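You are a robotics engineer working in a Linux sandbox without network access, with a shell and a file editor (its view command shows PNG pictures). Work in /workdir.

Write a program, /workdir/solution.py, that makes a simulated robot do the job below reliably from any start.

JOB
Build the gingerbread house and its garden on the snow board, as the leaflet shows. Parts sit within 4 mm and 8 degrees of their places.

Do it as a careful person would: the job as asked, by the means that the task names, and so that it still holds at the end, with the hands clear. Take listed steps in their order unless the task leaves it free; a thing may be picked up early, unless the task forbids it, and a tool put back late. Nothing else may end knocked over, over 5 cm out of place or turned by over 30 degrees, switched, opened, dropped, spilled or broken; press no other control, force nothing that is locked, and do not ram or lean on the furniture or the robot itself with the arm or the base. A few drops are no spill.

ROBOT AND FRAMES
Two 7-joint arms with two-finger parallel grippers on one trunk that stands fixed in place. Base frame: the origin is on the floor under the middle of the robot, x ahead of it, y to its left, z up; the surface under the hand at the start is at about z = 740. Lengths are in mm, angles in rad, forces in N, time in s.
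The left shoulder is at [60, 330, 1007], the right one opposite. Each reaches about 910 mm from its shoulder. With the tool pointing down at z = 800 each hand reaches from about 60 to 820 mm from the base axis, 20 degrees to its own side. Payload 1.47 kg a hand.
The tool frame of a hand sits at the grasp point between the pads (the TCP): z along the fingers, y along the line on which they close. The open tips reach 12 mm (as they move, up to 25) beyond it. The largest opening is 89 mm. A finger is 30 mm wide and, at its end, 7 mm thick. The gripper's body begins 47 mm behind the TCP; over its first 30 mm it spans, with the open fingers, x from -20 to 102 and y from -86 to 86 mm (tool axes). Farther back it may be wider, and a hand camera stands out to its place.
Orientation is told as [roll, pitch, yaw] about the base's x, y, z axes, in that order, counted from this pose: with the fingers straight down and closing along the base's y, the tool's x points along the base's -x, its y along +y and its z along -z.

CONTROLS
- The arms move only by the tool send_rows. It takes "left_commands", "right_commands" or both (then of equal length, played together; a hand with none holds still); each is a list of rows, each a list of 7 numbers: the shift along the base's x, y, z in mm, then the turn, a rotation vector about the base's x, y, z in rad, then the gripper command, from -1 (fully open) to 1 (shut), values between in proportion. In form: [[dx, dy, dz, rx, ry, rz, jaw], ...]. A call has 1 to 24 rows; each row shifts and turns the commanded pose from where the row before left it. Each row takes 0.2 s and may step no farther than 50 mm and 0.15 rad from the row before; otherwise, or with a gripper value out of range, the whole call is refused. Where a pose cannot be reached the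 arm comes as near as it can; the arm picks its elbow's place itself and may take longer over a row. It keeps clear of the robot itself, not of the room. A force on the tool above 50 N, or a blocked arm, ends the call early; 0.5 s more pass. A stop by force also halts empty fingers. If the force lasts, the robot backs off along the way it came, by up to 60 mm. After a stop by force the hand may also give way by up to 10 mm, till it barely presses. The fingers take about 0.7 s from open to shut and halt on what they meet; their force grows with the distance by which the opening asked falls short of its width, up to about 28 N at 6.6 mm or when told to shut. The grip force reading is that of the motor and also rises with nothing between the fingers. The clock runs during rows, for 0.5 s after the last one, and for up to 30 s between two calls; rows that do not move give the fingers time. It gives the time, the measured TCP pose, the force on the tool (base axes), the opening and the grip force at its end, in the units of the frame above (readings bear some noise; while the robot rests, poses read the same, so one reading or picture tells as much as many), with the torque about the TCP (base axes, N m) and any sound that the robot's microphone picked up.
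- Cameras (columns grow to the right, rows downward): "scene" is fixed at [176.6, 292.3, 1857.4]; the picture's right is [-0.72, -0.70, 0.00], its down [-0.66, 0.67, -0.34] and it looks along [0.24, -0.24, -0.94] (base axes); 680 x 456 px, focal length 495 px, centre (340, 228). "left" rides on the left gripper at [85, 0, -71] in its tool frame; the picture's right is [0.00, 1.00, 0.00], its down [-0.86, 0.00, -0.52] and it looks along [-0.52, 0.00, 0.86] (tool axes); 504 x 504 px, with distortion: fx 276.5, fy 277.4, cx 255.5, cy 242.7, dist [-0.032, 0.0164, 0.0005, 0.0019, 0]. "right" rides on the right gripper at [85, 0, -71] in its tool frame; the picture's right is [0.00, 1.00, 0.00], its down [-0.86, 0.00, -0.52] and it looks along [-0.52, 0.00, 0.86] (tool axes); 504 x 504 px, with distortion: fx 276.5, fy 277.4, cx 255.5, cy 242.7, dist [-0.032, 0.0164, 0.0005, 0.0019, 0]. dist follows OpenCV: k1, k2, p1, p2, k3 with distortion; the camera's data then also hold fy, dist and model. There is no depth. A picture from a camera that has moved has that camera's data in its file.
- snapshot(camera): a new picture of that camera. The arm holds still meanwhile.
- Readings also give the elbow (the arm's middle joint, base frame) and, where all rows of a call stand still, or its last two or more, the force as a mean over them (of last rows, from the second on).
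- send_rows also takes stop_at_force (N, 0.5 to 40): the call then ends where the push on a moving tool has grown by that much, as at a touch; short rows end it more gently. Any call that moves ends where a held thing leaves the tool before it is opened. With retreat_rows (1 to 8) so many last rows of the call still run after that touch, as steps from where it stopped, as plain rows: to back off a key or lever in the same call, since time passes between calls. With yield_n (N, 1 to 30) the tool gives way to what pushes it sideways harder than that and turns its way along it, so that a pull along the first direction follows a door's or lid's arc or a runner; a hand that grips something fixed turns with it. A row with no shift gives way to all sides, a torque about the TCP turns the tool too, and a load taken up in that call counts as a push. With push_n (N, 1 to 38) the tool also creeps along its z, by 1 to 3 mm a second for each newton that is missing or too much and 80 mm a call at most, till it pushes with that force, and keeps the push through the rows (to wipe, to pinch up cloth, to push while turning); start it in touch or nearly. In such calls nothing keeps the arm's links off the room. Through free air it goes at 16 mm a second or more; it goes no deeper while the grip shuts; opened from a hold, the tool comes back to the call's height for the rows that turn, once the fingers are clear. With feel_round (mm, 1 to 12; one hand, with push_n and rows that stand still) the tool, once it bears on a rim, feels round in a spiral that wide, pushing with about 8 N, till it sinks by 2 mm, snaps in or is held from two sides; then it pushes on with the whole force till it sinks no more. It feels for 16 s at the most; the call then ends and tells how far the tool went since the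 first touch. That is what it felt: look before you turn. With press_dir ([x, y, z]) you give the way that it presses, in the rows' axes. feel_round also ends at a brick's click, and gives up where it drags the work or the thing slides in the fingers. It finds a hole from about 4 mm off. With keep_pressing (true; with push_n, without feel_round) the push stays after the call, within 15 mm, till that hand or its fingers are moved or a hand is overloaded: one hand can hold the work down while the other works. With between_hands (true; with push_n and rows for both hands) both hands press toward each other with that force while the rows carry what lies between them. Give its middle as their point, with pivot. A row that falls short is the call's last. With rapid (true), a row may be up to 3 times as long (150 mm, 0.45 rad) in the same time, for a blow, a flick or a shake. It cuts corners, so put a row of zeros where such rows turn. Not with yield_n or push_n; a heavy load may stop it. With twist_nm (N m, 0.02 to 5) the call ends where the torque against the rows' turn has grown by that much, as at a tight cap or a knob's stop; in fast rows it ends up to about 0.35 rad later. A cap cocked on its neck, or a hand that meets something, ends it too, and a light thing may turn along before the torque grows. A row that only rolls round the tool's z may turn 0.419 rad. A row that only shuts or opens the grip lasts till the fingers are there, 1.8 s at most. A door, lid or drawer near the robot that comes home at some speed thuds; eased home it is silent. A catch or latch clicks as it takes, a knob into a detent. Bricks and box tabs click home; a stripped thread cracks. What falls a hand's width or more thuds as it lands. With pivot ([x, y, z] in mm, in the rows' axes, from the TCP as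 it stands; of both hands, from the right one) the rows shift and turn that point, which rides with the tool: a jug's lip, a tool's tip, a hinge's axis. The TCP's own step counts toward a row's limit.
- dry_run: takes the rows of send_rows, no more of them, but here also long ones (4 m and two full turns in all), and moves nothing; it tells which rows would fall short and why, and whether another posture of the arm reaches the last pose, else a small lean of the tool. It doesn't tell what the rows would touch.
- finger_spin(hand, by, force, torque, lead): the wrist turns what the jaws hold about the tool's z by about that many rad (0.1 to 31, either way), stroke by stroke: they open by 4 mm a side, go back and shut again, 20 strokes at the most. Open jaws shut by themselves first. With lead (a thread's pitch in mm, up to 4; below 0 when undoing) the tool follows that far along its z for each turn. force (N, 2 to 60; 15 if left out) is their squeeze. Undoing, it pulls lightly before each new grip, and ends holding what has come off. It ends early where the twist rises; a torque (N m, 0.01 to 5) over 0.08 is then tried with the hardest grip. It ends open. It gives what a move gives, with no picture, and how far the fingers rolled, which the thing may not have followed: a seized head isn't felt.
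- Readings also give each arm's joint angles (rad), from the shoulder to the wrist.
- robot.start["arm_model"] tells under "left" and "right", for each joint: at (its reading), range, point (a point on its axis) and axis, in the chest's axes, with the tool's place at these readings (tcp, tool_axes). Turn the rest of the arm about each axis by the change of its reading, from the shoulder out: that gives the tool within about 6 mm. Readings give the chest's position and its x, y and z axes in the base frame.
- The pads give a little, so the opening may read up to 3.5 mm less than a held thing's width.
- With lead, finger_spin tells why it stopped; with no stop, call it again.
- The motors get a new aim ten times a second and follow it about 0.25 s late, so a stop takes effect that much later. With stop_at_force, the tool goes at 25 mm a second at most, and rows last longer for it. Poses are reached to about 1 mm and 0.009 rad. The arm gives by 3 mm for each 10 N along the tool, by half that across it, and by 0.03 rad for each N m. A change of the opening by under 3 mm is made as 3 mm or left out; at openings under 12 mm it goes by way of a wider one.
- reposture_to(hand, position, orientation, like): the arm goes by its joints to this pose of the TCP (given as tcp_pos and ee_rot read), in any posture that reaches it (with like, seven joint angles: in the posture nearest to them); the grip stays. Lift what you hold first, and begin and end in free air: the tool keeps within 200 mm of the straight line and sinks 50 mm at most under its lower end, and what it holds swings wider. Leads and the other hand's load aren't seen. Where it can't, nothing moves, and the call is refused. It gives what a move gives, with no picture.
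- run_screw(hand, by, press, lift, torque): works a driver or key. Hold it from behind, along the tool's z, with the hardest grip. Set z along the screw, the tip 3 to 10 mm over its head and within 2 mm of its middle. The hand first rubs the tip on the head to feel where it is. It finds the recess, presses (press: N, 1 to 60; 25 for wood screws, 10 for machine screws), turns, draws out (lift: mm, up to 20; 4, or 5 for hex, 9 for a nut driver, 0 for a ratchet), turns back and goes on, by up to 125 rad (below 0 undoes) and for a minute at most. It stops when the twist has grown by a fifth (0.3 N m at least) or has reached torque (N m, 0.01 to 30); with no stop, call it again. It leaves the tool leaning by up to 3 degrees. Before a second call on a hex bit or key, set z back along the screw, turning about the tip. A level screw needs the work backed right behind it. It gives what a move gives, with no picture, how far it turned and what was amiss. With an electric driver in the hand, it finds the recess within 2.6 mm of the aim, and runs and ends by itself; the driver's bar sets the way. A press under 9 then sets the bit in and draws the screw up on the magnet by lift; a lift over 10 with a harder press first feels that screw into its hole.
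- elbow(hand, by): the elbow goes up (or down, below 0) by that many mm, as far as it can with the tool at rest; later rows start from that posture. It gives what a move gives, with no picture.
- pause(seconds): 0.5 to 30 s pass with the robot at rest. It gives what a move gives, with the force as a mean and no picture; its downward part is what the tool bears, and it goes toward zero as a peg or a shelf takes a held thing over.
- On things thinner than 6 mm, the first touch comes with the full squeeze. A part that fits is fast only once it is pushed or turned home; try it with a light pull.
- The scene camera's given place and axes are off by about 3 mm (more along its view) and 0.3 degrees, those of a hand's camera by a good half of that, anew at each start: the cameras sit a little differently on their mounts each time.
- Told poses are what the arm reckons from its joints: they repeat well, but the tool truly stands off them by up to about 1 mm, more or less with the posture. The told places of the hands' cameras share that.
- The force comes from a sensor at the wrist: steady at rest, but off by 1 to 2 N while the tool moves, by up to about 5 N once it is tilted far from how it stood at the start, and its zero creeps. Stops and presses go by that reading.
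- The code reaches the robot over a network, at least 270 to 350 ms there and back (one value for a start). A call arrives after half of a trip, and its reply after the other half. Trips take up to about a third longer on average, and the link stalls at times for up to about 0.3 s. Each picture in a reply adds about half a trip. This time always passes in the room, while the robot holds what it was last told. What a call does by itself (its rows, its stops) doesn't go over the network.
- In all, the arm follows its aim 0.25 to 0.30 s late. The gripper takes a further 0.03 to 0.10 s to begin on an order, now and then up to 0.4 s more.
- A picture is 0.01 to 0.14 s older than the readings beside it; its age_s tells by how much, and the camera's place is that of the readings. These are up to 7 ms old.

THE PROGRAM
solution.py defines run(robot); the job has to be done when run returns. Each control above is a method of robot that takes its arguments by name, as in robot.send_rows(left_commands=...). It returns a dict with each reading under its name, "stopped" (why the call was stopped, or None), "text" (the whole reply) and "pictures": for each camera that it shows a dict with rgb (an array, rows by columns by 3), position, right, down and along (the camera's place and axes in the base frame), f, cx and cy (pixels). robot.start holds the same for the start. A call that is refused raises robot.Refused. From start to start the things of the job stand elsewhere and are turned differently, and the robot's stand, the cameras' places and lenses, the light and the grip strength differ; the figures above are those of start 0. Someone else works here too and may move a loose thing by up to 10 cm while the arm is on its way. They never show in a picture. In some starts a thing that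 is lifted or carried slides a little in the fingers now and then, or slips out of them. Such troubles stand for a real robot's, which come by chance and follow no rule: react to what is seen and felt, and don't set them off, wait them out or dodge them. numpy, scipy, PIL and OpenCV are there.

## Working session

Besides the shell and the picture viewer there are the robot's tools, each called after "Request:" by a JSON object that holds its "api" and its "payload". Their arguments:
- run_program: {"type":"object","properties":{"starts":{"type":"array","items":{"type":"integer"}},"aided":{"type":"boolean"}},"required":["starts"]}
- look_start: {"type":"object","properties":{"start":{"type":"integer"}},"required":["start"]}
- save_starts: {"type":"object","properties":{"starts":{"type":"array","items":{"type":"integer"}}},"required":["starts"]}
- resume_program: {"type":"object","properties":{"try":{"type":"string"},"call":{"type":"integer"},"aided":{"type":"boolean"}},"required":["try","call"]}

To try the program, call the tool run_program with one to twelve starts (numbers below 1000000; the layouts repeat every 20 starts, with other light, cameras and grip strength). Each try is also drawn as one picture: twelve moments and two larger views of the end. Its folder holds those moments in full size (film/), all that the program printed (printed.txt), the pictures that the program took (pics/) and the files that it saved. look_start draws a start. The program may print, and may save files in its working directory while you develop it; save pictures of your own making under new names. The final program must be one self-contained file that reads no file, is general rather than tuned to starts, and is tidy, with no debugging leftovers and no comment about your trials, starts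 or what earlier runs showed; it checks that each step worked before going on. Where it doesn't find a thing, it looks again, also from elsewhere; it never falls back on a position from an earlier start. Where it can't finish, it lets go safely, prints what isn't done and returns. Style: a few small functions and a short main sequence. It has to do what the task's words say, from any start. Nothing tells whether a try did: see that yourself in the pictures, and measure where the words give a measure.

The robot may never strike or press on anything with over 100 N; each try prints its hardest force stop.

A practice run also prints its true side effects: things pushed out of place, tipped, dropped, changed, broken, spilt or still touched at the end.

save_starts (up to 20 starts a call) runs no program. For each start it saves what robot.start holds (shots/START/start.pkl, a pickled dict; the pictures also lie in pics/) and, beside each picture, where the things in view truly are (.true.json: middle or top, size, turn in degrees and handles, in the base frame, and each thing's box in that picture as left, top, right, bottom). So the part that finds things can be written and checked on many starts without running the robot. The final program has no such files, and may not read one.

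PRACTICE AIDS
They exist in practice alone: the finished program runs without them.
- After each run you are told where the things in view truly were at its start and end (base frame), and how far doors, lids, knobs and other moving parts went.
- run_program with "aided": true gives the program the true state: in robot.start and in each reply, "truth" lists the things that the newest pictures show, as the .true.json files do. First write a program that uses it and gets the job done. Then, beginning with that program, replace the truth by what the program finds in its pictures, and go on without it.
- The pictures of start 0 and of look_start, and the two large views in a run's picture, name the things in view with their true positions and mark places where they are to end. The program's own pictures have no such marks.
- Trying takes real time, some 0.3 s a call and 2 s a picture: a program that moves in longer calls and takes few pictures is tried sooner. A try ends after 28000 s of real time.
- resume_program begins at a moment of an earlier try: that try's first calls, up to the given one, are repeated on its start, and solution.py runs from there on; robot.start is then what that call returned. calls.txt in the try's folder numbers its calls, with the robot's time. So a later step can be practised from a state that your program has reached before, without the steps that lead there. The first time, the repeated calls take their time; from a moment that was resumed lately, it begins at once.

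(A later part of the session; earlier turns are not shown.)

```bash
cd /workdir; wc -l src/*.py; cat src/a_geometry.py src/c_arm.py
```

```text
  187 src/a_geometry.py
  339 src/b_vision.py
  185 src/c_arm.py
  205 src/d_things.py
  577 src/e_job.py
   88 src/f_dev.py
 1581 total
"""Builds the gingerbread house and its garden on the snow board, in the leaflet's order.

Poses are 4x4 matrices in the base frame (mm).  Every thing has a small solid model.  It is
first found by its colours and then measured by fitting its outline to a hand camera's picture.
"""
from contextlib import suppress
from itertools import cycle

import cv2
import numpy as np
from scipy.ndimage import binary_fill_holes
from scipy.spatial.transform import Rotation

# ---------------------------------------------------------------- poses

inv = np.linalg.inv
DOWN = np.diag([-1.0, 1.0, -1.0, 1.0])


def at(x=0.0, y=0.0, z=0.0, roll=0.0, pitch=0.0, yaw=0.0):
    """A pose from a place and three angles in degrees."""
    pose = np.eye(4)
    pose[:3, :3] = Rotation.from_euler("xyz", [roll, pitch, yaw], degrees=True).as_matrix()
    pose[:3, 3] = x, y, z
    return pose


def place_of(pose):
    return np.r_[pose[:3, 3], Rotation.from_matrix(pose[:3, :3]).as_euler("xyz", degrees=True)]


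def from_vector(v):
    """A pose from a shift and a rotation vector."""
    pose = np.eye(4)
    pose[:3, :3], pose[:3, 3] = cv2.Rodrigues(np.array(v[3:], float))[0], v[:3]
    return pose


def between(a, b):
    """The shift and the rotation vector, in base axes, that lead from pose a to pose b."""
    turn = Rotation.from_matrix(b[:3, :3] @ a[:3, :3].T).as_rotvec()
    return np.r_[b[:3, 3] - a[:3, 3], turn]


def apart(a, b):
    """How far two poses differ, in mm and in degrees."""
    v = between(a, b)
    return np.linalg.norm(v[:3]), np.degrees(np.linalg.norm(v[3:]))


def carry(pose, points):
    return np.asarray(points, float) @ pose[:3, :3].T + pose[:3, 3]


def lifted(pose, height):
    return at(z=height) @ pose


def withdrawn(tool, distance):
    """A hand drawn back as steeply as it can without a finger meeting what lies between them."""
    way = np.array([0, 0, 1]) - tool[2, 1] * tool[:3, 1]
    return at(*distance * way / np.linalg.norm(way)) @ tool


def heading(pose):
    return np.degrees(np.arctan2(pose[1, 0], pose[0, 0]))


def level(pose, z):
    """The same place and heading, standing upright at height z."""
    return at(*pose[:2, 3], z, yaw=heading(pose))


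# ---------------------------------------------------------------- solid models

class Solid:
    """A union of prisms of one colour: its faces, points all over it, and points along its edges.

    Each edge point has its tangent, and the normal of the prism's cap that it bounds, if any.
    """

    def __init__(self, colour, *prisms, spacing=2.0):
        self.colour, self.faces, edges = colour, [], []
        for rings, low, high, frame in prisms:
            caps = [[carry(frame, np.c_[r, np.full(len(r), h)]) for r in rings] for h in (low, high)]
            self.faces += caps if high > low else caps[:1]
            for a, b in zip(*caps):
                a2, b2, up = np.roll(a, -1, 0), np.roll(b, -1, 0), np.tile(frame[:3, 2], (len(a), 1))
                edges += zip(b, b2, up)
                if high > low:
                    edges += [*zip(a2, a, -up), *zip(a, b, 0 * up)]
                    self.faces += [[np.array(quad)] for quad in zip(a, a2, b2, b)]
        points = []
        for a, b, cap in edges:
            length = np.linalg.norm(b - a)
            count = max(1, int(length / spacing))
            points += [(a + (b - a) * (i + 0.5) / count, (b - a) / length, cap) for i in range(count)]
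        self.points, self.tangents, self.caps = self.edges = np.swapaxes(points, 0, 1)
        self.middle = (self.points.min(0) + self.points.max(0)) / 2
        shrink = np.random.default_rng(0).uniform(0, 0.9, (len(points), 1)) ** 0.3
        self.inside = self.middle + (self.points - self.middle) * shrink


def rectangle(width, depth, x=0.0, y=0.0):
    return np.array([[-1, -1], [1, -1], [1, 1], [-1, 1]]) * [width / 2, depth / 2] + [x, y]


def circle(radius, x=0.0, y=0.0, sides=16):
    angles = np.arange(sides) * 2 * np.pi / sides
    return np.c_[np.cos(angles), np.sin(angles)] * radius + [x, y]


def slab(rings, low, high, frame=at()):
    return rings, low, high, frame


def box(x0, y0, z0, x1, y1, z1):
    return slab([rectangle(x1 - x0, y1 - y0, (x0 + x1) / 2, (y0 + y1) / 2)], z0, z1)


def plate(colour, half):
    """A standing biscuit from the right half of its outline: x along it, y through it, z up."""
    half = np.array(half, float)
    other = half[::-1][half[::-1, 0] > 0] * [-1, 1]
    return Solid(colour, slab([np.r_[half, other]], -3, 3, at(roll=90)))


def ball(colour, radius=11.0):
    heights = np.sin(np.radians(np.arange(7.5, 90, 15))) * radius
    return Solid(colour, *(slab([circle(np.sqrt(radius ** 2 - h ** 2))], -h, h) for h in heights), spacing=4)


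TABLE_Z, BOARD_Z, RACK_Z = 740.0, 760.0, 758.0

GABLE = plate("ginger", [(58, 0), (60, 2), (60, 74.5), (49.3, 85), (47, 82), (47, 41), (39, 41), (39, 82),
                         (36.5, 85), (36.5, 98), (31, 103.5), (35, 109), (35.5, 115), (30, 120.5),
                         (25, 120), (19.5, 115), (0, 134.5)])
WALL = plate("ginger", [(38.7, 0), (41.2, 2.5), (41.2, 30), (48.8, 30), (48.8, 2.5), (51.3, 0), (62, 0), (62, 60)])
DOOR = plate("chocolate", [(14, 0), (16, 2), (16, 44), (14.8, 50.1), (11.3, 55.3), (6.1, 58.8), (0, 60)])
LOWER_TREE = plate("green", [(21.8, 0), (21.8, 13), (28.8, 13), (18, 32), (22.5, 32), (12, 55), (6.3, 55),
                             (3.8, 52.5), (3.8, 33.5)])
UPPER_TREE = plate("green", [(3.8, 21), (3.8, 3), (6.3, 0), (28.8, 0), (18.5, 19), (22.5, 19), (12.5, 39.5),
                             (15.5, 39.5), (0, 68)])
FENCE = plate("wood", [(30, 0), (32, 2), (32, 36), (24, 44), (16, 36), (8, 44), (0, 36)])
ROOF = Solid("ginger", slab([rectangle(140, 100), *(rectangle(11, 17.5, x, 13.5) for x in (-45, 45))], 0, 6))
KNOB = Solid("pink", slab([circle(9, 0, 4.5)], 6, 22))
CANE = Solid("striped", slab([circle(6)], -65, 65, at(pitch=90)))
CANE_REST = Solid("wood", box(-50, -14, -18, 50, 14, -6), spacing=4)
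STICK = Solid("white", slab([circle(2.5)], -43, -12), slab([circle(1.7)], -44, -43))
HOLE = Solid("black", slab([circle(3.3)], 0, 0))
CUTS = [circle(3.3, -27, -80, 8), circle(3.3, 27, -80, 8),
        *(rectangle(length, 7.6, x, y) for length, x, y in [(121.2, 0, -22), (121.2, 0, 68), (33.2, 0, -35), (45.2, -113, -22),
                                                            (45.2, 113, -22), (65.2, -85, -82), (65.2, 85, -82)])]
OPENINGS = Solid("black", slab(CUTS, 0, 0))
BOARD = Solid("snow", slab([rectangle(296, 200, 0, -2), *CUTS], 0, 0))
BOARD_SIDES = Solid("not gold", box(-148, -102, -12.5, 148, 98, 0))
GARDEN_RACK = Solid("wood", box(-100, -80, -18, 100, 80, 0), spacing=4)
WALL_RACK = Solid("baked", box(-75, -76, -18, 75, 76, 0), spacing=4)
LEAFLET = Solid("white", slab([rectangle(420, 297, 0, 148.5)], 0, 0, at(roll=62)), spacing=4)
DRAWINGS = carry(at(roll=62), [(x + dx, y + dy, 0) for x, y in [(-145, 45), (-20, 55), (126, 55), (-145, 135), (-45, 135),
                                                                (55, 135), (155, 135), (53, 228), (160, 228)]
                               for dx, dy in circle(12, sides=6)])
PAD = np.array([(15.7, -22), (15.7, 11), (14.4, 12.3), (-14.4, 12.3), (-15.7, 11), (-15.7, -22)])
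OPEN_PADS = Solid("black", *(slab([PAD], y, y + 6.8, at(roll=90)) for y in (-52, 45.2)), spacing=1)


def fingertip(width):
    """How far the fingers reach beyond the tool point at this opening."""
    return np.sqrt(55 ** 2 - (width / 2 - 8.9) ** 2) - 29.7


def hand_boxes(width):
    """The hand in tool axes as boxes (low corner, high corner): pads, links, body, camera and wrist."""
    y, z = width / 2, fingertip(width)
    finger = np.array([(-15.7, y, z - 35, 15.7, y + 7, z), (-9, y, z - 45, 9, y + 12.5, z - 7),
                       (-15, y, -50, 15, y + 22, z - 40), (-13, y, -75, 13, y + 49, z - 60)])
    mirrored = finger[:, [0, 4, 2, 3, 1, 5]] * [1, -1, 1, 1, -1, 1]
    body = [(-24, -50, -60, 24, 50, -46), (-37, -50, -150, 37, 50, -58), (-60, -20, -115, -37, 20, -80),
            (72, -24, -97, 110, 24, -62), (-55, -55, -300, 55, 55, -150)]
    return np.array([row for pair in zip(finger, mirrored) for row in pair] + body)


CORNERS = [(x, y, z) for x in (0, 3) for y in (1, 4) for z in (2, 5)]


def hand_solid(width, first=0):
    return Solid("black", *(box(*corners) for corners in hand_boxes(width)[first:-2]), spacing=500)


# ---------------------------------------------------------------- the arms

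TRAVEL_Z, WRIST = 1040.0, 247.0
JAW_WIDTHS, JAW_COMMANDS = [0, 7.9, 22, 44.8, 66.8, 88.7], [0.975, 0.8, 0.5, 0, -0.5, -1]


class Failure(Exception):
    """A step did not work."""


class OutOfReach(Failure):
    """An arm could not get where it was sent."""


class Arm:
    """One arm with its hand and camera: what it reads, where it can reach, and its moves."""

    def __init__(self, robot, side):
        self.robot, self.side, self.sign = robot, side, 1 if side == "left" else -1
        start, model = robot.start, robot.start["arm_model"][side]
        chest, self.tool = at(*start["chest position"]), at(*model["tcp"])
        chest[:3, :3], self.tool[:3, :3] = np.transpose(start["chest axes"]), np.transpose(model["tool_axes"])
        self.tool = chest @ self.tool
        self.points, self.axes = carry(chest, model["point"]), model["axis"] @ chest[:3, :3].T
        self.zero, self.limits = np.array(model["at"]), np.transpose(model["range"])
        self.read(start)
        self.jaw, self.gains, self.trust = -1.0, 1.0, 0.0
        self.mount = inv(self.pose) @ told_pose(start["pictures"][side])

    def read(self, reply):
        self.pose = at(*reply[self.side + "_tcp_pos"], *np.degrees(reply[self.side + "_ee_rot"])) @ DOWN
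        self.joints = np.array(reply[self.side + "_joint angles"])
        self.width, self.pinch = reply[self.side + "_gripper_width"], reply[self.side + "_gripper_force"]
        self.reply = reply  # DEV

    @property
    def holds(self):
        return self.pinch > 1.2 and self.width > 3

    def force(self): return np.array(self.reply[self.side + "_contact_force"])  # DEV
    def calibrate(self, picture):
        self.gains = white_balance(picture["rgb"])
        mount, share = camera_mount(View(picture, self.gains, self.pose @ self.mount), self.pose)
        if share > self.trust:
            self.mount, self.trust = mount, share

    def look(self):
        self.read(self.robot.pause(seconds=0.5))
        picture = self.robot.snapshot(camera=self.side)["pictures"][self.side]
        if self.width > 88:
            self.calibrate(picture)
        view = View(picture, self.gains, self.pose @ self.mount)
        view.hand = hand_solid(self.width), self.pose
        view.pic, view.gains, view.width = STATE["pic"], self.gains, self.width  # DEV
        return view

    def forward(self, joints):
        """The tool's pose at these joint angles, and how it moves with each of them."""
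        pose, points, axes = np.eye(4), [], []
        for point, axis, angle in zip(self.points, self.axes, joints - self.zero):
            points.append(carry(pose, point))
            axes.append(pose[:3, :3] @ axis)
            turn = from_vector(np.r_[point, axis * angle])
            turn[:3, 3] -= turn[:3, :3] @ point
            pose = pose @ turn
        pose = pose @ self.tool
        return pose, np.c_[np.cross(axes, pose[:3, 3] - points), axes].T

    def posture(self, tool):
        """Joint angles that reach a pose with the elbow up, and their strain (infinite out of reach)."""
        x, y = (tool[:3, 3] - self.points[0])[:2]
        joints = np.array([np.arctan2(y, x) * self.axes[0, 2], 0.3, 0, 1.8, 0, 0.9, 0])
        scale, pull = np.array([0.005] * 3 + [1] * 3), np.array([0, 0, 2, 0, 1, 0, 0]) * 1e-3
        joints[6] = between(self.forward(joints)[0], tool)[5] * np.sign(self.forward(joints)[1][5, 6])
        for _ in range(30):
            pose, slopes = self.forward(joints)
            error, slopes = between(pose, tool) * scale, slopes * scale[:, None]
            step = np.linalg.solve(slopes.T @ slopes + np.diag(pull + 2e-3), slopes.T @ error - pull * joints)
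            joints += step / max(1, np.abs(step).max() / 0.5)
            if np.abs(step).max() < 0.004:
                break
        joints[6] = (joints[6] + np.pi) % (2 * np.pi) - np.pi
        margins = np.r_[joints - self.limits[0], self.limits[1] - joints, joints[3] - 0.75]
        if np.abs(error).max() > 0.012 or margins.min() < 0:
            return joints, np.inf
        awkward = joints[2] ** 2 + joints[4] ** 2 + joints[0] ** 2 + 5 * np.exp(-abs(joints[5]) / 0.2)
        across = -self.sign * carry(tool, [0, 0, -WRIST])[1]
        return joints, np.exp(-margins / 0.15).sum() + 0.1 * awkward + np.exp((across - 260) / 30)

    def ceiling(self, pose):
        """How high the tool can go over this place, turned as it is."""
        wrist = carry(pose, [0, 0, -WRIST]) - self.points[0]
        return pose[2, 3] - wrist[2] + np.sqrt(max(0.0, 615 ** 2 - (np.hypot(*wrist[:2]) - 76) ** 2))

    def viewpoint(self, spot, turn):
        """A place and heading from which the camera sees a spot aslant, turned that far from looking outward."""
        shoulder = self.points[0, :2]
        x, y = spot - shoulder
        pose = at(*spot, TRAVEL_Z, yaw=np.degrees(np.arctan2(y, x)) + turn * self.sign) @ at(-110)
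        reach = np.hypot(*(pose[:2, 3] - shoulder))
        pose[:2, 3] = shoulder + (pose[:2, 3] - shoulder) * np.clip(reach, 300, 580) / reach
        return pose

    def rows(self, path, step):
        rows = []
        for a, b in zip([self.pose, *path], path):
            change = between(a, b)
            count = int(np.ceil(max(np.linalg.norm(change[:3]) / step, np.linalg.norm(change[3:]) / 0.14, 1)))
            rows += [[*map(float, change / count), self.jaw]] * count
        return rows

    def send(self, rows, **options):
        """Plays rows; tells why they were stopped, if they were."""
        for first in range(0, len(rows), 24):
            reply = self.robot.send_rows(**{self.side + "_commands": rows[first:first + 24]}, **options)
            self.read(reply)
            if reply["stopped"]:
                return reply["stopped"]
            if "out of reach" in reply["text"]:
                raise OutOfReach(f"the {self.side} arm does not get there")

    def move(self, *path, step=45):
        stopped = self.send(self.rows(path, step) + [[0, 0, 0, 0, 0, 0, self.jaw]] * 2)
        if stopped:
            raise Failure(stopped)
        gap, angle = apart(self.pose, path[-1])
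        if gap > 5 or angle > 3:
            raise OutOfReach(f"the {self.side} arm fell short by {gap:.0f} mm and {angle:.0f} degrees")

    def feel(self, goal, step=5, force=2, **options):
        """Moves till the hand touches something; tells whether it did."""
        stopped = self.send(self.rows([goal], step), stop_at_force=force, **options)
        if stopped and "force" not in stopped:
            raise Failure(stopped)
        return bool(stopped)

    def set_width(self, *widths):
        for width in widths:
            self.jaw = float(np.interp(width, JAW_WIDTHS, JAW_COMMANDS))
            self.send([[0, 0, 0, 0, 0, 0, self.jaw]])

    def grip(self, width, force):
        """Closes on a thing of this width, no further than that force needs; tells whether it holds it."""
        for more in (0.8, 1.5, 2.2):
            self.set_width(width + 4, width - more - force / 4.2)
            log(f"   grip {more} width {self.width} force {self.pinch}")  # DEV
            if self.pinch > 0.7 * force:
                break
        return self.pinch > 0.4 * force and abs(self.width - width) < 4

    def route(self, goal, joints):
        """A way up, across and down to a pose, along which the hand turns as the joints allow."""
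        path, count = [], int(2 + min(16, np.abs(joints - self.joints).max() / 0.25))
        for s in np.linspace(0, 1, count):
            pose = self.forward(self.joints + s * (joints - self.joints))[0] if 0 < s < 1 else (goal if s else self.pose).copy()
            pose[:3, 3] = self.pose[:3, 3] + s * (goal - self.pose)[:3, 3]
            path.append(lifted(pose, max(0.0, min(TRAVEL_Z, self.ceiling(pose)) - pose[2, 3])))
        return [*path, goal]

    def travel(self, goal):
        """Goes to a pose over the things on the table, in another posture if need be."""
        if np.hypot(*(goal - self.pose)[:2, 3]) < 30 and apart(self.pose, goal)[1] < 20:
            return self.move(goal)
        joints = self.posture(goal)[0]
        path = self.route(goal, joints)
        legs = [[*map(float, between(a, b)), self.jaw] for a, b in zip([self.pose, *path], path)]
        with suppress(OutOfReach):
            if "fall short" not in self.robot.dry_run(**{self.side + "_commands": legs})["text"]:
                return self.move(*path)
            self.move(path[0])
        log("   reposture:", self.joints, joints)  # DEV
        angles = Rotation.from_matrix((goal @ DOWN)[:3, :3]).as_euler("xyz")
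        try:
            self.read(self.robot.reposture_to(hand=self.side, position=path[-2][:3, 3].tolist(),
                                              orientation=angles.tolist(), like=joints.tolist()))
        except self.robot.Refused as refusal:
            raise Failure(f"the {self.side} arm finds no way there") from refusal
        self.move(goal)

    def park(self):
        homes = [at(300, 520 * self.sign, 1100, yaw=yaw * self.sign) @ DOWN for yaw in range(70, 370, 30)]
        if apart(self.pose, homes[0])[0] > 20:
            self.travel(min(homes, key=lambda home: abs(self.posture(home)[0][6] - self.joints[6])))
```

```bash
cd /workdir; cat src/e_job.py
```

```text
# ---------------------------------------------------------------- finding things

ALIKE = [{"chocolate", "ginger"}, {"wood", "baked", "yellow", "not gold"}, {"white", "snow", "striped"}, {"green"},
         {"red", "pink", "rosy", "striped"}, {"printed", "ginger"}, {"printed", "wood", "baked"}]
HOVER = 70


class Scene:
    """Where the things are, as far as the pictures have shown."""

    def __init__(self):
        self.board = Thing("snow board", [BOARD, BOARD_SIDES], at(z=BOARD_Z))
        racks = [Thing("wall rack", [WALL_RACK], at(z=RACK_Z)), Thing("garden rack", [GARDEN_RACK], at(z=RACK_Z))]
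        self.leaflet = Thing("leaflet", [LEAFLET], at(z=TABLE_Z), printed=DRAWINGS,
                             blue=[(x, -12, 0) for x in range(-220, 221, 10)])
        self.parts = parts_in_order(*racks)
        self.bases, self.table = [self.board, *racks], False
        self.things = [*self.bases, self.leaflet, *self.parts]

    def known(self, but=None):
        return [t for t in self.things if t is not but and (t.base if isinstance(t.base, Thing) else t).found]

    def group(self, thing):
        """A thing, and if it is a rack, what stands in it."""
        return [thing, *(p for p in self.parts if p.base is thing is not self.board)]

    def outlines(self, view, thing):
        """A thing's outlines, without what the hand and other parts hide or may be taken for."""
        def in_front(other):
            rays = carry(other.pose, other.solids[0].inside) - view.pose[:3, 3]
            lengths, ray = np.linalg.norm(rays, axis=1), thing.middle - view.pose[:3, 3]
            return lengths[np.argmax(rays @ ray / lengths)] < np.linalg.norm(ray)

        parts = [t for t in self.known(but=thing) if isinstance(t, Part) and (
            not isinstance(thing, Part) or in_front(t) or t.solids[0].colour == thing.solids[0].colour)]
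        hidden = view.hidden_by([view.hand, *((s, t.pose) for t in parts for s in t.solids)])
        floor = BOARD_Z + 1 if isinstance(thing, Part) and thing.base else 0.0
        return [outline(view, solid, thing.pose, hidden, floor) for solid in thing.solids]

    def trial(self, views, thing, pose, slack, rounds=1):
        """Fits a thing near a pose; gives the share of its outline that shows, and the better pose."""
        before, held = thing.local, isinstance(thing.base, Arm)
        for _ in range(rounds):
            thing.put(pose, thing.base)
            frame = thing.base.pose @ at(z=15) if held else level(pose, pose[2, 3])
            outlines = [o for view in views for t in self.group(thing) for o in self.outlines(view, t)]
            motion, share = fit(outlines, frame, slack, squash=0.03 * held)
            pose = motion @ pose
        thing.local = before
        return share, pose

    def confirm(self, view, thing, slack, least=0.45, variants=(at(),)):
        """Measures a thing near where it should be, or near variants of that; tells whether the picture shows it."""
        share, pose = best(self.trial([view], thing, thing.pose @ variant, slack) for variant in variants)
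        log(f"   fit {thing.name} d {vec(inv(thing.pose) @ pose)} share {share:.2f} n {fit.total}", error(thing, pose) if isinstance(thing, Part) else "")  # DEV
        record(view, thing, pose)  # DEV
        if share > least:
            thing.put(pose, thing.base)
        return share > least

    def check_hold(self, view, part):
        """Measures how a roof panel hangs in the hand; the other parts are guided by touch."""
        if part.solids[0] is ROOF:
            for drops in ((0, 5, 10), (0,)):
                self.confirm(view, part, IN_HAND, variants=[at(z=-drop) for drop in drops])

    def check_foot(self, view, part, seat):
        """Measures where the foot of a part that can swing in the fingers stands; gives how far it was off."""
        rim, foot = seat.world(seat.rim), part.pose @ seat.tip
        reach = 12 if seat.misses else 3
        shifts = np.mgrid[0:1, -reach:reach:0.2, 0:1] if seat.side else np.mgrid[-20:20:0.2, -5:5:0.2, 0:1]
        shifts, hidden = shifts.reshape(3, -1).T @ rim[:3, :3].T, view.hidden_by([(OPENINGS, self.board.pose)])
        shift, clarity = foot_shift(view, part.solids[-1], part.pose, foot, shifts, hidden)
        log(f"   foot {(rim[:3, :3].T @ shift).round(1)} {clarity:.2f}")  # DEV
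        uv = foot_shift.uv  # DEV
        if not seat.side:
            shift = shift - foot_shift(view, HOLE, rim, rim, shifts[np.linalg.norm(shifts, axis=1) < 5], 0 * hidden)[0]
            log(f"   less hole {(rim[:3, :3].T @ shift).round(1)}")  # DEV
            uv = np.r_[uv, foot_shift.uv]  # DEV
        record(view, part, part.pose, uv)  # DEV
        if clarity < 0.2:
            return 0.0 if seat.side else np.inf
        lever = (part.pose @ part.grip.tool @ at(z=fingertip(part.grip.width)))[2, 3] - foot[2, 3] + 18
        turn = from_vector(np.r_[foot[:3, 3] + shift, np.cross(shift, [0, 0, 1 / lever])])
        part.put(turn @ at(*-foot[:3, 3]) @ part.pose, part.base)
        return np.linalg.norm(shift)

    def marks(self, thing, plan):
        """Points by colour of a thing, of the bright parts that stand in it, and of the table around it."""
        marks = {}
        for t in [t for t in self.group(thing) if t is thing or t.solids[0] is not DOOR]:
            for colour, points in [(t.solids[0].colour, t.solids[0].inside), *t.signs.items()]:
                marks.setdefault(colour, []).extend(carry(t.pose, points))
        margin = carry(thing.pose, thing.points)[:, None, :2] + circle(8 if any(thing.sway) else 14, sides=8)
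        ring = cv2.convexHull(np.float32(margin.reshape(-1, 2)))[:, 0]
        marks.setdefault("blue", Solid("blue", slab([ring], TABLE_Z + 6, TABLE_Z + 6), spacing=1).points)
        return {colour: carry(inv(plan), np.random.default_rng(0).permutation(points)[:70]) for colour, points in marks.items()}

    def chances(self, view, thing, colours):
        """Where a view shows edges and these colours, other than on known things; those may stand in for the blue table."""
        known, hand, maps = self.known(but=thing), view.hidden_by([view.hand]), {}
        bodies = sorted(((s, t.pose) for t in known for s in t.solids), key=lambda body: carry(body[1], body[0].middle)[2])
        topmost = np.max([0 * hand, *(rank * binary_fill_holes(view.cover([body])) for rank, body in enumerate(bodies, 1))], 0)
        for colour in reversed(colours):
            ranks = [rank for rank, (s, _) in enumerate(bodies, 1) if s is LEAFLET or any({colour, s.colour} <= kind for kind in ALIKE)]
            alike = widened(np.isin(topmost, ranks))
            maps[colour] = np.where(alike > 0, view.maps.get("surely " + colour, (0.55 if all(thing.sway) else 0.25) * view.maps[colour]), view.maps[colour])
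        maps["blue"] = np.maximum(view.maps["blue"], widened(topmost > 0) * (0.9 - view.maps[colour] * (1 - alike)))
        drawn = hand.copy()
        for t in known:
            for u, v in view.project(carry(t.pose, t.points)).clip(-9, 999).round().astype(int):
                cv2.circle(drawn, (u, v), 2, 1.0, -1)
        maps = {colour: np.where(hand > 0, np.float32(0.1), m) for colour, m in maps.items()}
        return maps | {"edges": edge_map(view.rgb) * (1 - 0.8 * drawn[..., None])}

    def find(self, views, thing, near, radius, seats=()):
        """Searches pictures for a thing that is loose or in one of the seats; tells whether it was found.

        Board and racks are rather shifted than turned.
        """
        steady, before, thing.found = thing.found and not isinstance(thing, Part), thing.local, False
        dump_find(self, views, thing, near, radius)  # DEV
        start = thing.local = thing.lying if any(thing.sway) else before
        plan = at(*carry(start, thing.points).mean(0))
        body = np.hstack([solid.edges for solid in thing.solids])[:, ::1 + len(thing.points) // 150] @ start[:3, :3].T
        body[0], marks = body[0] + (start - plan)[:3, 3], self.marks(thing, plan)
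        seats = [(base, local) for base, local in seats if base]
        search = Search(views, [self.chances(view, thing, marks) for view in views], marks, plan[2, 3],
                        body, relief(self.known(but=thing)), thing.sway)

        def judge(local, doubt, base=None):
            thing.base, thing.local = base, local
            slack = IN_SLOT if base else thing.slack
            pose = self.trial(views, thing, thing.pose, slack, rounds=2)[1]
            shares = np.array([self.trial([view], thing, pose, np.minimum(slack, ROUGH))[:1] for view in views])
            place = place_of(pose @ inv(start) @ plan)[None]
            doubt *= (1.15 if slack is TUMBLED else 1) * (2 if steady and apart(before, pose)[1] > 45 else 1)
            doubt *= 1 + bool(seats) * 0.5 * np.hypot(*(place[0, :2] - near)) / radius
            score = search.pooled(place, search.likeness(place) ** 2 * shares * search.sharpness(place))[0] / doubt
            log(f"   find {thing.name} {base and base.name} {vec(pose)} like {search.likeness(place)[:, 0].round(2)} sharp {search.sharpness(place)[:, 0].round(2)} shares {shares[:, 0].round(2)} -> {score:.2f}", error(thing, pose) if isinstance(thing, Part) else "", level=2)  # DEV
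            return score, pose, base

        thing.found = True
        hints = [place_of(base.pose @ local @ at(-pitch / 4, 0, abs(pitch) / 4, roll, pitch) @ inv(start) @ plan)
                 for base, local in seats if all(thing.sway) for roll in (-20, 0, 20) for pitch in (-70, -45, -20, 0, 20, 45, 70)]
        places = search.run(near, radius, hints)
        results = [judge(at(*place) @ inv(plan) @ start, doubt) for place, doubt in places]
        thing.local = best(results)[1]
        turns = [at(*thing.middle) @ at(yaw=yaw) @ at(*-thing.middle) @ thing.pose for yaw in (90, 180, 270)]
        results += [judge(turn, 1.0) for turn in (turns if thing.slack is LOOSE else turns[1:2])]
        results += [judge(local, 0.85, base) for base, local in seats]
        score, pose, base = best(results)
        thing.found = score > 0.16
        thing.put(*((pose, base) if thing.found else (before, None)))
        log(f"   found {thing.name} {base and base.name} {vec(pose)} {score:.2f}", error(thing, pose) if isinstance(thing, Part) else "")  # DEV
        return thing.found

    def is_built(self, part):
        gaps = [(np.linalg.norm(carry(goal, part.solids[0].middle) - carry(part.local, part.solids[0].middle)),
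                 apart(goal, part.local)[1]) for goal in part.goals]
        return part.base is self.board and any(gap < 5.5 and angle < 8 for gap, angle in gaps)

    def obstacles(self, part):
        """The relief of the other things, with a wall at the table's edge."""
        return np.where(self.table, relief(self.known(but=part)), np.float32(100))

    def way_out(self, part):
        """The shift that takes a part away from the other things."""
        crowd, points = cv2.GaussianBlur(self.obstacles(part), (0, 0), 8), carry(part.pose, part.points)
        shifts = [at(*shift) for shift in circle(70)]
        return min(shifts, key=lambda shift: sum(sample(crowd, cells(points + k * shift[:3, 3])).sum() for k in (0.3, 0.6, 1)))

    def free_spots(self, part):
        """A few places on the table, near to a part, with room to lay it down."""
        room = 2 * cv2.distanceTransform(np.uint8(self.obstacles(part) < 1), cv2.DIST_L2, 5)
        spots, chosen = np.mgrid[300:641:20, -440:441:20].reshape(2, -1).T, []
        merit = np.minimum(sample(room, cells(spots)), np.ptp(part.points, axis=0).max() / 2 + 60)
        merit -= np.hypot(*(spots - part.middle[:2]).T) / 30
        for _ in range(3):
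            chosen.append(spots[merit.argmax()])
            merit[np.hypot(*(spots - chosen[-1]).T) < 110] = -np.inf
        return chosen

    def clearance(self, tool, width, way, but):
        """The least gap between a hand and the things around it, at a pose and on its way up from there."""
        boxes = hand_boxes(width)
        corners = carry(tool, boxes[:, CORNERS])
        heights = (corners[..., 2] - TABLE_Z - sample(relief(self.bases), cells(corners))).min(1)
        if heights.min() < -1:
            return 0.0
        points = np.vstack([carry(t.pose, np.r_[s.points[::2], s.inside[::2]]) for t in self.known(but) for s in t.solids])
        points = points[(np.linalg.norm(points - tool[:3, 3], axis=1) < 330) & (points[:, 2] > corners[..., 2].min() + 1.2)]
        points = np.vstack([carry(inv(way(tool, height)), points) for height in (0, 25, 50)])
        outside = np.maximum(boxes[:, None, :3] - points, points - boxes[:, None, 3:])
        return np.linalg.norm(outside.clip(0), axis=2).min(initial=heights[4:].min() - 10)


def best(results):
    return max(results, key=lambda result: result[0])


# ---------------------------------------------------------------- building

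class Builder:
    """Carries the parts to the board."""

    def __init__(self, robot):
        self.arms, self.scene = [Arm(robot, "left"), Arm(robot, "right")], Scene()
        self.turns = cycle([30, 150, 270, 70, 190, 310, 110, 230, 350])

    def use(self, arm):
        for other in self.arms:
            if other is not arm:
                other.park()

    def overview(self, arm, pose):
        self.use(arm)
        if all(part.base is not arm for part in self.scene.parts):
            arm.set_width(89)
        arm.travel(pose @ DOWN)
        return arm.look()

    def survey(self):
        """Finds what is missing on the table, from further places if need be."""
        for x, y in ((375, 170), (500, 330), (300, 100)):
            views = [self.overview(arm, at(x, y * arm.sign, 1180, yaw=12 * arm.sign)) for arm in self.arms[::-1]]
            self.scene.table |= table_in(views)
            for thing in self.scene.things:
                if not thing.found:
                    self.scene.find(views, thing, (520, 0), 650)
            if all(thing.found for thing in self.scene.things):
                break

    def look_around(self, part):
        """Searches for a part from three sides of where it was last; tells whether it was found."""
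        spot, scene = part.middle[:2], self.scene
        arm = self.arms[int(spot[1] < 0)]
        views = [self.overview(arm, arm.viewpoint(spot, next(self.turns))) for _ in range(3)]
        part.lose()
        for base in scene.bases:
            if np.hypot(*(base.middle[:2] - spot)) < 200:
                scene.confirm(views[0], base, LOOSE)
        return scene.find(views, part, spot, 250, [(scene.board, part.goals[0]), part.home])

    def recover(self, part):
        """Searches for a part that is not where it should be; tells whether it was found."""
        for _ in range(2):
            if self.look_around(part):
                return True
            self.survey()
        return self.look_around(part)

    def in_sight(self, part):
        """Searches for the board and a part, unless their places are known; tells whether they now are."""
< truncated lines 257-281 >
...yed."""
        expected, view, scene = thing.pose, arm.look(), self.scene
        if isinstance(thing, Part):
            seen = scene.confirm(view, thing, thing.slack, 0.35 if all(thing.sway) else 0.45 if any(thing.sway) else 0.65)
        else:
            seen = scene.confirm(view, thing, CLOSE, 0.7) or scene.confirm(view, thing, LOOSE)
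        if not seen and any(thing.sway):
            raise Failure("it is not in its place")
        if seen or scene.find([view], thing, thing.middle[:2], 130):
            return view if max(apart(expected, thing.pose)) < 15 else None
        self.survey()
        if not thing.found:
            raise Failure(f"the {thing.name} is not to be seen")

    def drag(self, part):
        """Draws a part into the open, with the shut fingers pressed on it."""
        solid, goal = part.solids[0], self.scene.way_out(part) @ part.pose
        spots = carry(part.pose, 0.5 * (solid.middle + solid.points[::len(solid.points) // 12]))
        touches = [Grip(0, 0, inv(part.pose) @ at(*spot, yaw=yaw)) for spot in spots for yaw in range(0, 360, 45)]
        _, arm, touch, _ = self.plan(part, lifted(part.pose, 4), touches, [Seat(part, None, goal)])
        if arm is not None:
            self.use(arm)
            arm.set_width(0)
            arm.travel(lifted(part.pose @ touch.tool, 40))
            if arm.feel(lifted(part.pose @ touch.tool, -15), step=1, force=2):
                arm.send(arm.rows([goal @ inv(part.pose) @ arm.pose], 4), push_n=3)
            log("   drag", arm.side, vec(part.pose @ touch.tool), vec(arm.pose), arm.force())  # DEV
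            arm.move(lifted(arm.pose, HOVER))

    def approach(self, part, grips, seats):
        """Brings a hand over a part, till the part is seen where the hand expects it."""
        for _ in range(4):
            cost, arm, grip, seat = self.plan(part, part.pose, grips, seats)
            if arm is None or test_drag(part):  # DEV
                log("   NO GRIP", arm)  # DEV
                arm = None  # DEV
            if arm is None:
                if part.base is None:
                    self.drag(part)
                raise Failure("no grip reaches both its place and its goal")
            log(f"  plan {part.name}: {arm.side} cost {cost:.2f} grip {grips.index(grip)} goal {vec(seat.goal)}")  # DEV
            self.use(arm)
            arm.set_width(grip.opening)
            arm.travel(lifted(part.pose @ grip.tool, HOVER))
            view = self.locate(arm, part.base or part)
            if view:
                leans = [at(roll=lean) for lean in ((0, -6, 6) if grip.width < 10 else [0])]
                if part.base and not self.scene.confirm(view, part, IN_SLOT, 0.35, leans):
                    raise Failure("it is not in its place")
                return arm, grip, seat
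        raise Failure("it does not stay in place")

    def pick(self, arm, part, grip):
        tool = part.pose @ grip.tool
        arm.feel(withdrawn(tool, 45), step=10, force=5)
        if arm.feel(withdrawn(tool, 3), force=3):
            raise Failure("the fingers met something on the way down")
        arm.move(tool)
        if not arm.grip(grip.width, grip.force):
            raise Failure("the fingers missed it")
        if part.solids[0] is CANE:
            self.scene.things.append(Thing("candy stick's rest", [CANE_REST], level(part.pose, RACK_Z)))
            self.scene.things[-1].found = True
        part.base, part.local, part.grip = arm, inv(grip.tool), grip
        arm.move(lifted(arm.pose, 16), step=4)
        arm_drop(part)  # DEV

    def press(self, arm, part, pose, **options):
        """Moves a held part toward a pose, till it bears with a force that its grip can take."""
        options = {"step": part.grip.force / 9, "force": 1 + part.grip.force / 4.5} | options
        arm.feel(pose @ inv(part.local), **options)
        if not arm.holds:
            raise Failure("it slipped out of the fingers")

    def touch(self, arm, part, seat, aim, depth):
        """Lowers a part gently till it stands, and gives its offset.  A stop above the rim is tried again."""
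        for _ in range(3):
            before = seat.offset(part.pose)[2]
            self.press(arm, part, seat.pose(*aim, -depth), step=0.45, force=1.5, yield_n=1.2)
            offset = seat.offset(part.pose)
            log(f"   touch {aim} at {offset.round(1)} F {arm.force()}")  # DEV
            if offset[2] < 1 or before - offset[2] < 0.7:
                break
        return offset

    def back_off(self, arm, part, seat, height):
        arm.move(seat.shifted(arm.pose, 0, 0, height - seat.offset(part.pose)[2]), step=5)

    def hover(self, arm, part, seat):
        """Carries a part over its seat; tells whether the seat's base is seen there."""
        arm.travel(lifted(seat.pose() @ inv(part.local), HOVER))
        view = self.locate(arm, seat.base)
        log(f"   hand {part.name} pinch {arm.pinch} width {arm.width}", error(part))  # DEV
        if view:
            self.scene.check_hold(view, part)
            arm_drop(part, "drop2", [1, 2])  # DEV
            arm.move(lifted(seat.pose() @ inv(part.local), 35))
        return bool(view)

    def gauge(self, arm, part, seat):
        """Sets a part down beside its hole, to learn where its foot is; tells whether the base has stayed."""
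        self.press(arm, part, seat.pose(*seat.beside, 16), step=4, force=2)
        height, view = self.touch(arm, part, seat, seat.beside, 8)[2], arm.look()
        stayed = self.scene.confirm(view, seat.base, CLOSE)
        log(f"   gauge {seat.offset(part.pose).round(1)}", error(part))  # DEV
        part.put(lifted(part.pose, -seat.offset(part.pose)[2]), arm)
        swing = self.scene.check_foot(view, part, seat) if part.grip.width > 10 and seat.base is self.scene.board else 0
        if stayed and (height < -6 or swing > 10):
            raise Failure("it hangs askew in the fingers")
        return stayed

    def find_hole(self, arm, part, seat):
        """Dips a part's tip where the hole is likeliest, till it sinks in."""
        for _ in range(8):
            aim = seat.next_aim()
            arm.move(lifted(arm.pose, 3.5), seat.pose(*aim, 2.5) @ inv(part.local), step=4)
            x, y, z = self.touch(arm, part, seat, aim, 5)
            if z < -2.5:
                return True
            part.put(lifted(part.pose, -np.clip(z, -0.4, 0.4)), arm)
            seat.misses.append((x, y, 0.85))
        return False

    def right_up(self, arm, part, seat):
        """Slides a plate's corner to the end of the slot, and turns the plate upright about it."""
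        self.press(arm, part, seat.shifted(part.pose, 7.5 * seat.side, 0, 0.4), step=0.6, force=2.5)
        log(f"   slide {seat.offset(part.pose).round(1)} F {arm.force()}")  # DEV
        edge = at(*carry(part.pose @ seat.tip, [0, 0, 4]), yaw=heading(seat.base.pose))
        self.press(arm, part, edge @ at(z=-4) @ inv(seat.tip), step=1.2, yield_n=1.2)
        log(f"   upright {vec(inv(seat.world(seat.goal)) @ part.pose)} F {arm.force()}")  # DEV

    def push_home(self, arm, part, seat):
        """Pushes a part down, giving way to what guides it; tells whether it came to its goal."""
        short = seat.offset(part.pose)[2] + seat.depth
        for _ in range(3):
            self.press(arm, part, seat.shifted(part.pose, 0, 0, -short - 5), yield_n=1.2)
            before, short = short, seat.offset(part.pose)[2] + seat.depth
            log(f"   push {vec(inv(seat.world(seat.goal)) @ part.pose)} F {arm.force()}")  # DEV
            if short < 1.5 or before - short < 1:
                break
        return short < max(4, 0.3 * seat.depth)

    def slot_in(self, arm, part, seat):
        if not (self.gauge(arm, part, seat) and self.find_hole(arm, part, seat)):
            return False
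        if seat.side:
            self.right_up(arm, part, seat)
        return self.push_home(arm, part, seat)

    def lower_in(self, arm, part, seat):
        """Lowers a part onto those that guide it, and tries beside that where it stands on a rim."""
        self.press(arm, part, seat.pose(0, 0, 12), step=3, force=2)
        view = arm.look()
        if not self.scene.confirm(view, seat.base, CLOSE):
            return False
        self.scene.check_hold(view, part)
        for _ in range(8):
            aim, height = seat.next_aim(), seat.offset(part.pose)[2]
            self.press(arm, part, seat.pose(*aim, height), step=0.6, force=2)
            if height > 0:
                self.touch(arm, part, seat, aim, 1)
            log(f"   aim {aim} at {seat.offset(part.pose).round(1)}", error(part))  # DEV
            if self.push_home(arm, part, seat):
                return True
            seat.misses.append((*aim, 0.85))
            self.back_off(arm, part, seat, seat.offset(part.pose)[2] + 3)
        return False

    def release(self, arm, part, base):
        part.put(part.pose, base)
        arm.set_width(arm.width + 9)
        arm.move(arm.pose @ at(z=-30) if part.solids[0] is ROOF else lifted(arm.pose, 30), step=10)
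        arm.move(lifted(arm.pose, 40))

    def set_down(self, arm, part, seat):
        """Lays a held part on the table, or fits it into its seat."""
        if seat.base is None:
            arm.travel(lifted(seat.goal @ inv(part.local), 40))
            self.press(arm, part, lifted(seat.goal, 12), step=4, force=2)
            self.press(arm, part, lifted(seat.goal, -3), step=0.8, force=2)
            return self.release(arm, part, None)
        for _ in range(4):
            if self.hover(arm, part, seat):
                if (self.slot_in if seat.in_hole else self.lower_in)(arm, part, seat):
                    return self.release(arm, part, seat.base)
                self.back_off(arm, part, seat, 14)
                seat.misses = [(x, y, 0.7 * certainty) for x, y, certainty in seat.misses]
        raise Failure("it does not go in")

    def table_seats(self, part, stance):
        stance = at(*-carry(stance, part.solids[0].middle)[:2]) @ stance
        return [Seat(part, None, at(*spot, yaw=yaw) @ stance)
                for spot in self.scene.free_spots(part) for yaw in range(0, 360, 45)]

    def put_back(self, arm, part, source):
        """Frees the hand of a part: into the slot that it came from, or else onto a free place of the table."""
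        seats = [source] if source.base else self.table_seats(part, part.lying)
        cost, seat = min(((self.cost(arm, part, part.grip, *seat.poses()), seat) for seat in seats), key=lambda o: o[0])
        if cost < np.inf:
            self.set_down(arm, part, seat)

    def transfer(self, part, grips, seats):
        """Takes a part to one of the seats."""
        arm, grip, seat = self.approach(part, grips, seats)
        source = Seat(part, part.base, part.local)
        try:
            self.pick(arm, part, grip)
            self.set_down(arm, part, seat)
        except Failure as trouble:
            log("   FAIL transfer", trouble, arm.pinch, arm.width)  # DEV
            grip.drawback += 0.5
            if part.base is arm and arm.holds:
                with suppress(OutOfReach):
                    arm.move(lifted(arm.pose, 15), step=5)
                self.put_back(arm, part, source)
            raise
        return arm, seat

    def check(self, part, arm, seat):
        """Looks whether a part has stayed where it was put."""
        part.local = seat.goal
        if seat.base:
            view = arm.look()
            self.scene.confirm(view, seat.base, CLOSE)
            if not self.scene.confirm(view, part, ON_BOARD, 0.3):
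                part.lose()

    def stages(self, part):
        """Grips and seats for a part: first its goal, then places that are ever further from that."""
        grips, board = part.grips + part.turning_grips, self.scene.board
        yield part.grips, [Seat(part, board, goal) for goal in part.goals]
        if part.solids[0] in SPANS:
            steady = [grip for grip in grips if grip.width < 10 or part.solids[0] is not GABLE]
            yield steady, self.table_seats(part, at(z=TABLE_Z))
            yield part.grips, [Seat(part, board, stand) for stand in part.stands]
        yield grips, self.table_seats(part, part.lying)

    def next_stage(self, part):
        """The best stage that a part can be brought to, with those of its seats from which it goes on well."""
        later = []
        for grips, seats in self.stages(part):
            if later:
                costs = [min(self.plan(part, seat.world(seat.goal), *stage)[0] for stage in later) for seat in seats]
                seats = [seat for seat, cost in zip(seats, costs) if cost < min(costs) + 1]
            if self.plan(part, part.pose, grips, seats)[0] < (np.inf if part.base else 5.5):
                break
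            later.append((grips, seats[::1 + len(seats) // 12]))
        return grips, seats

    def build(self, part):
        """Builds a part in, beginning anew after a mishap; tells whether it is at its goal."""
        for _ in range(10):
            log(f"== {part.name}")  # DEV
            if STATE["t"] > config(self).get("cap", 2400): return False  # DEV
            try:
                if not self.in_sight(part):
                    return False
                if not self.scene.is_built(part):
                    self.check(part, *self.transfer(part, *self.next_stage(part)))
            except Failure as trouble:
                print(f"Trouble with the {part.name}: {trouble}")
                log("   FAIL", trouble, error(part))  # DEV
                self.let_go(part)
            if self.scene.is_built(part):
                return True
        return False

    def let_go(self, part):
        """Sets a part down right where it is, if a hand still holds it, and takes the hands up."""
        for arm in self.arms:
            with suppress(Failure):
                if part.base is arm and arm.holds:
                    arm.feel(lifted(arm.pose, TABLE_Z - arm.pose[2, 3]), step=3)
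            with suppress(Failure):
                if arm.pose[2, 3] < 1000:
                    arm.set_width(arm.width + 9)
                    arm.feel(lifted(arm.pose, 70), force=10)
        part.lose()


def run(robot):
    robot = Logged(robot)  # DEV
    builder = Builder(robot)
    builder.survey()
    roofs = [p for p in builder.scene.parts if p.solids[0] is ROOF]
    if (roofs[0].middle[1] > roofs[1].middle[1]) != (builder.scene.board.pose[1, 0] < 0):
        roofs[0].goals, roofs[1].goals = roofs[1].goals, roofs[0].goals
    for index, part in enumerate(builder.scene.parts):
        if not wanted(builder, index): continue  # DEV
        if not builder.build(part):
            print("Not built in:", ", ".join(p.name for p in builder.scene.parts[index:]))
            if give_up(builder, part): continue  # DEV
            break
    for arm in builder.arms:
        with suppress(Failure):
            arm.park()
    finish(robot, builder)  # DEV
```

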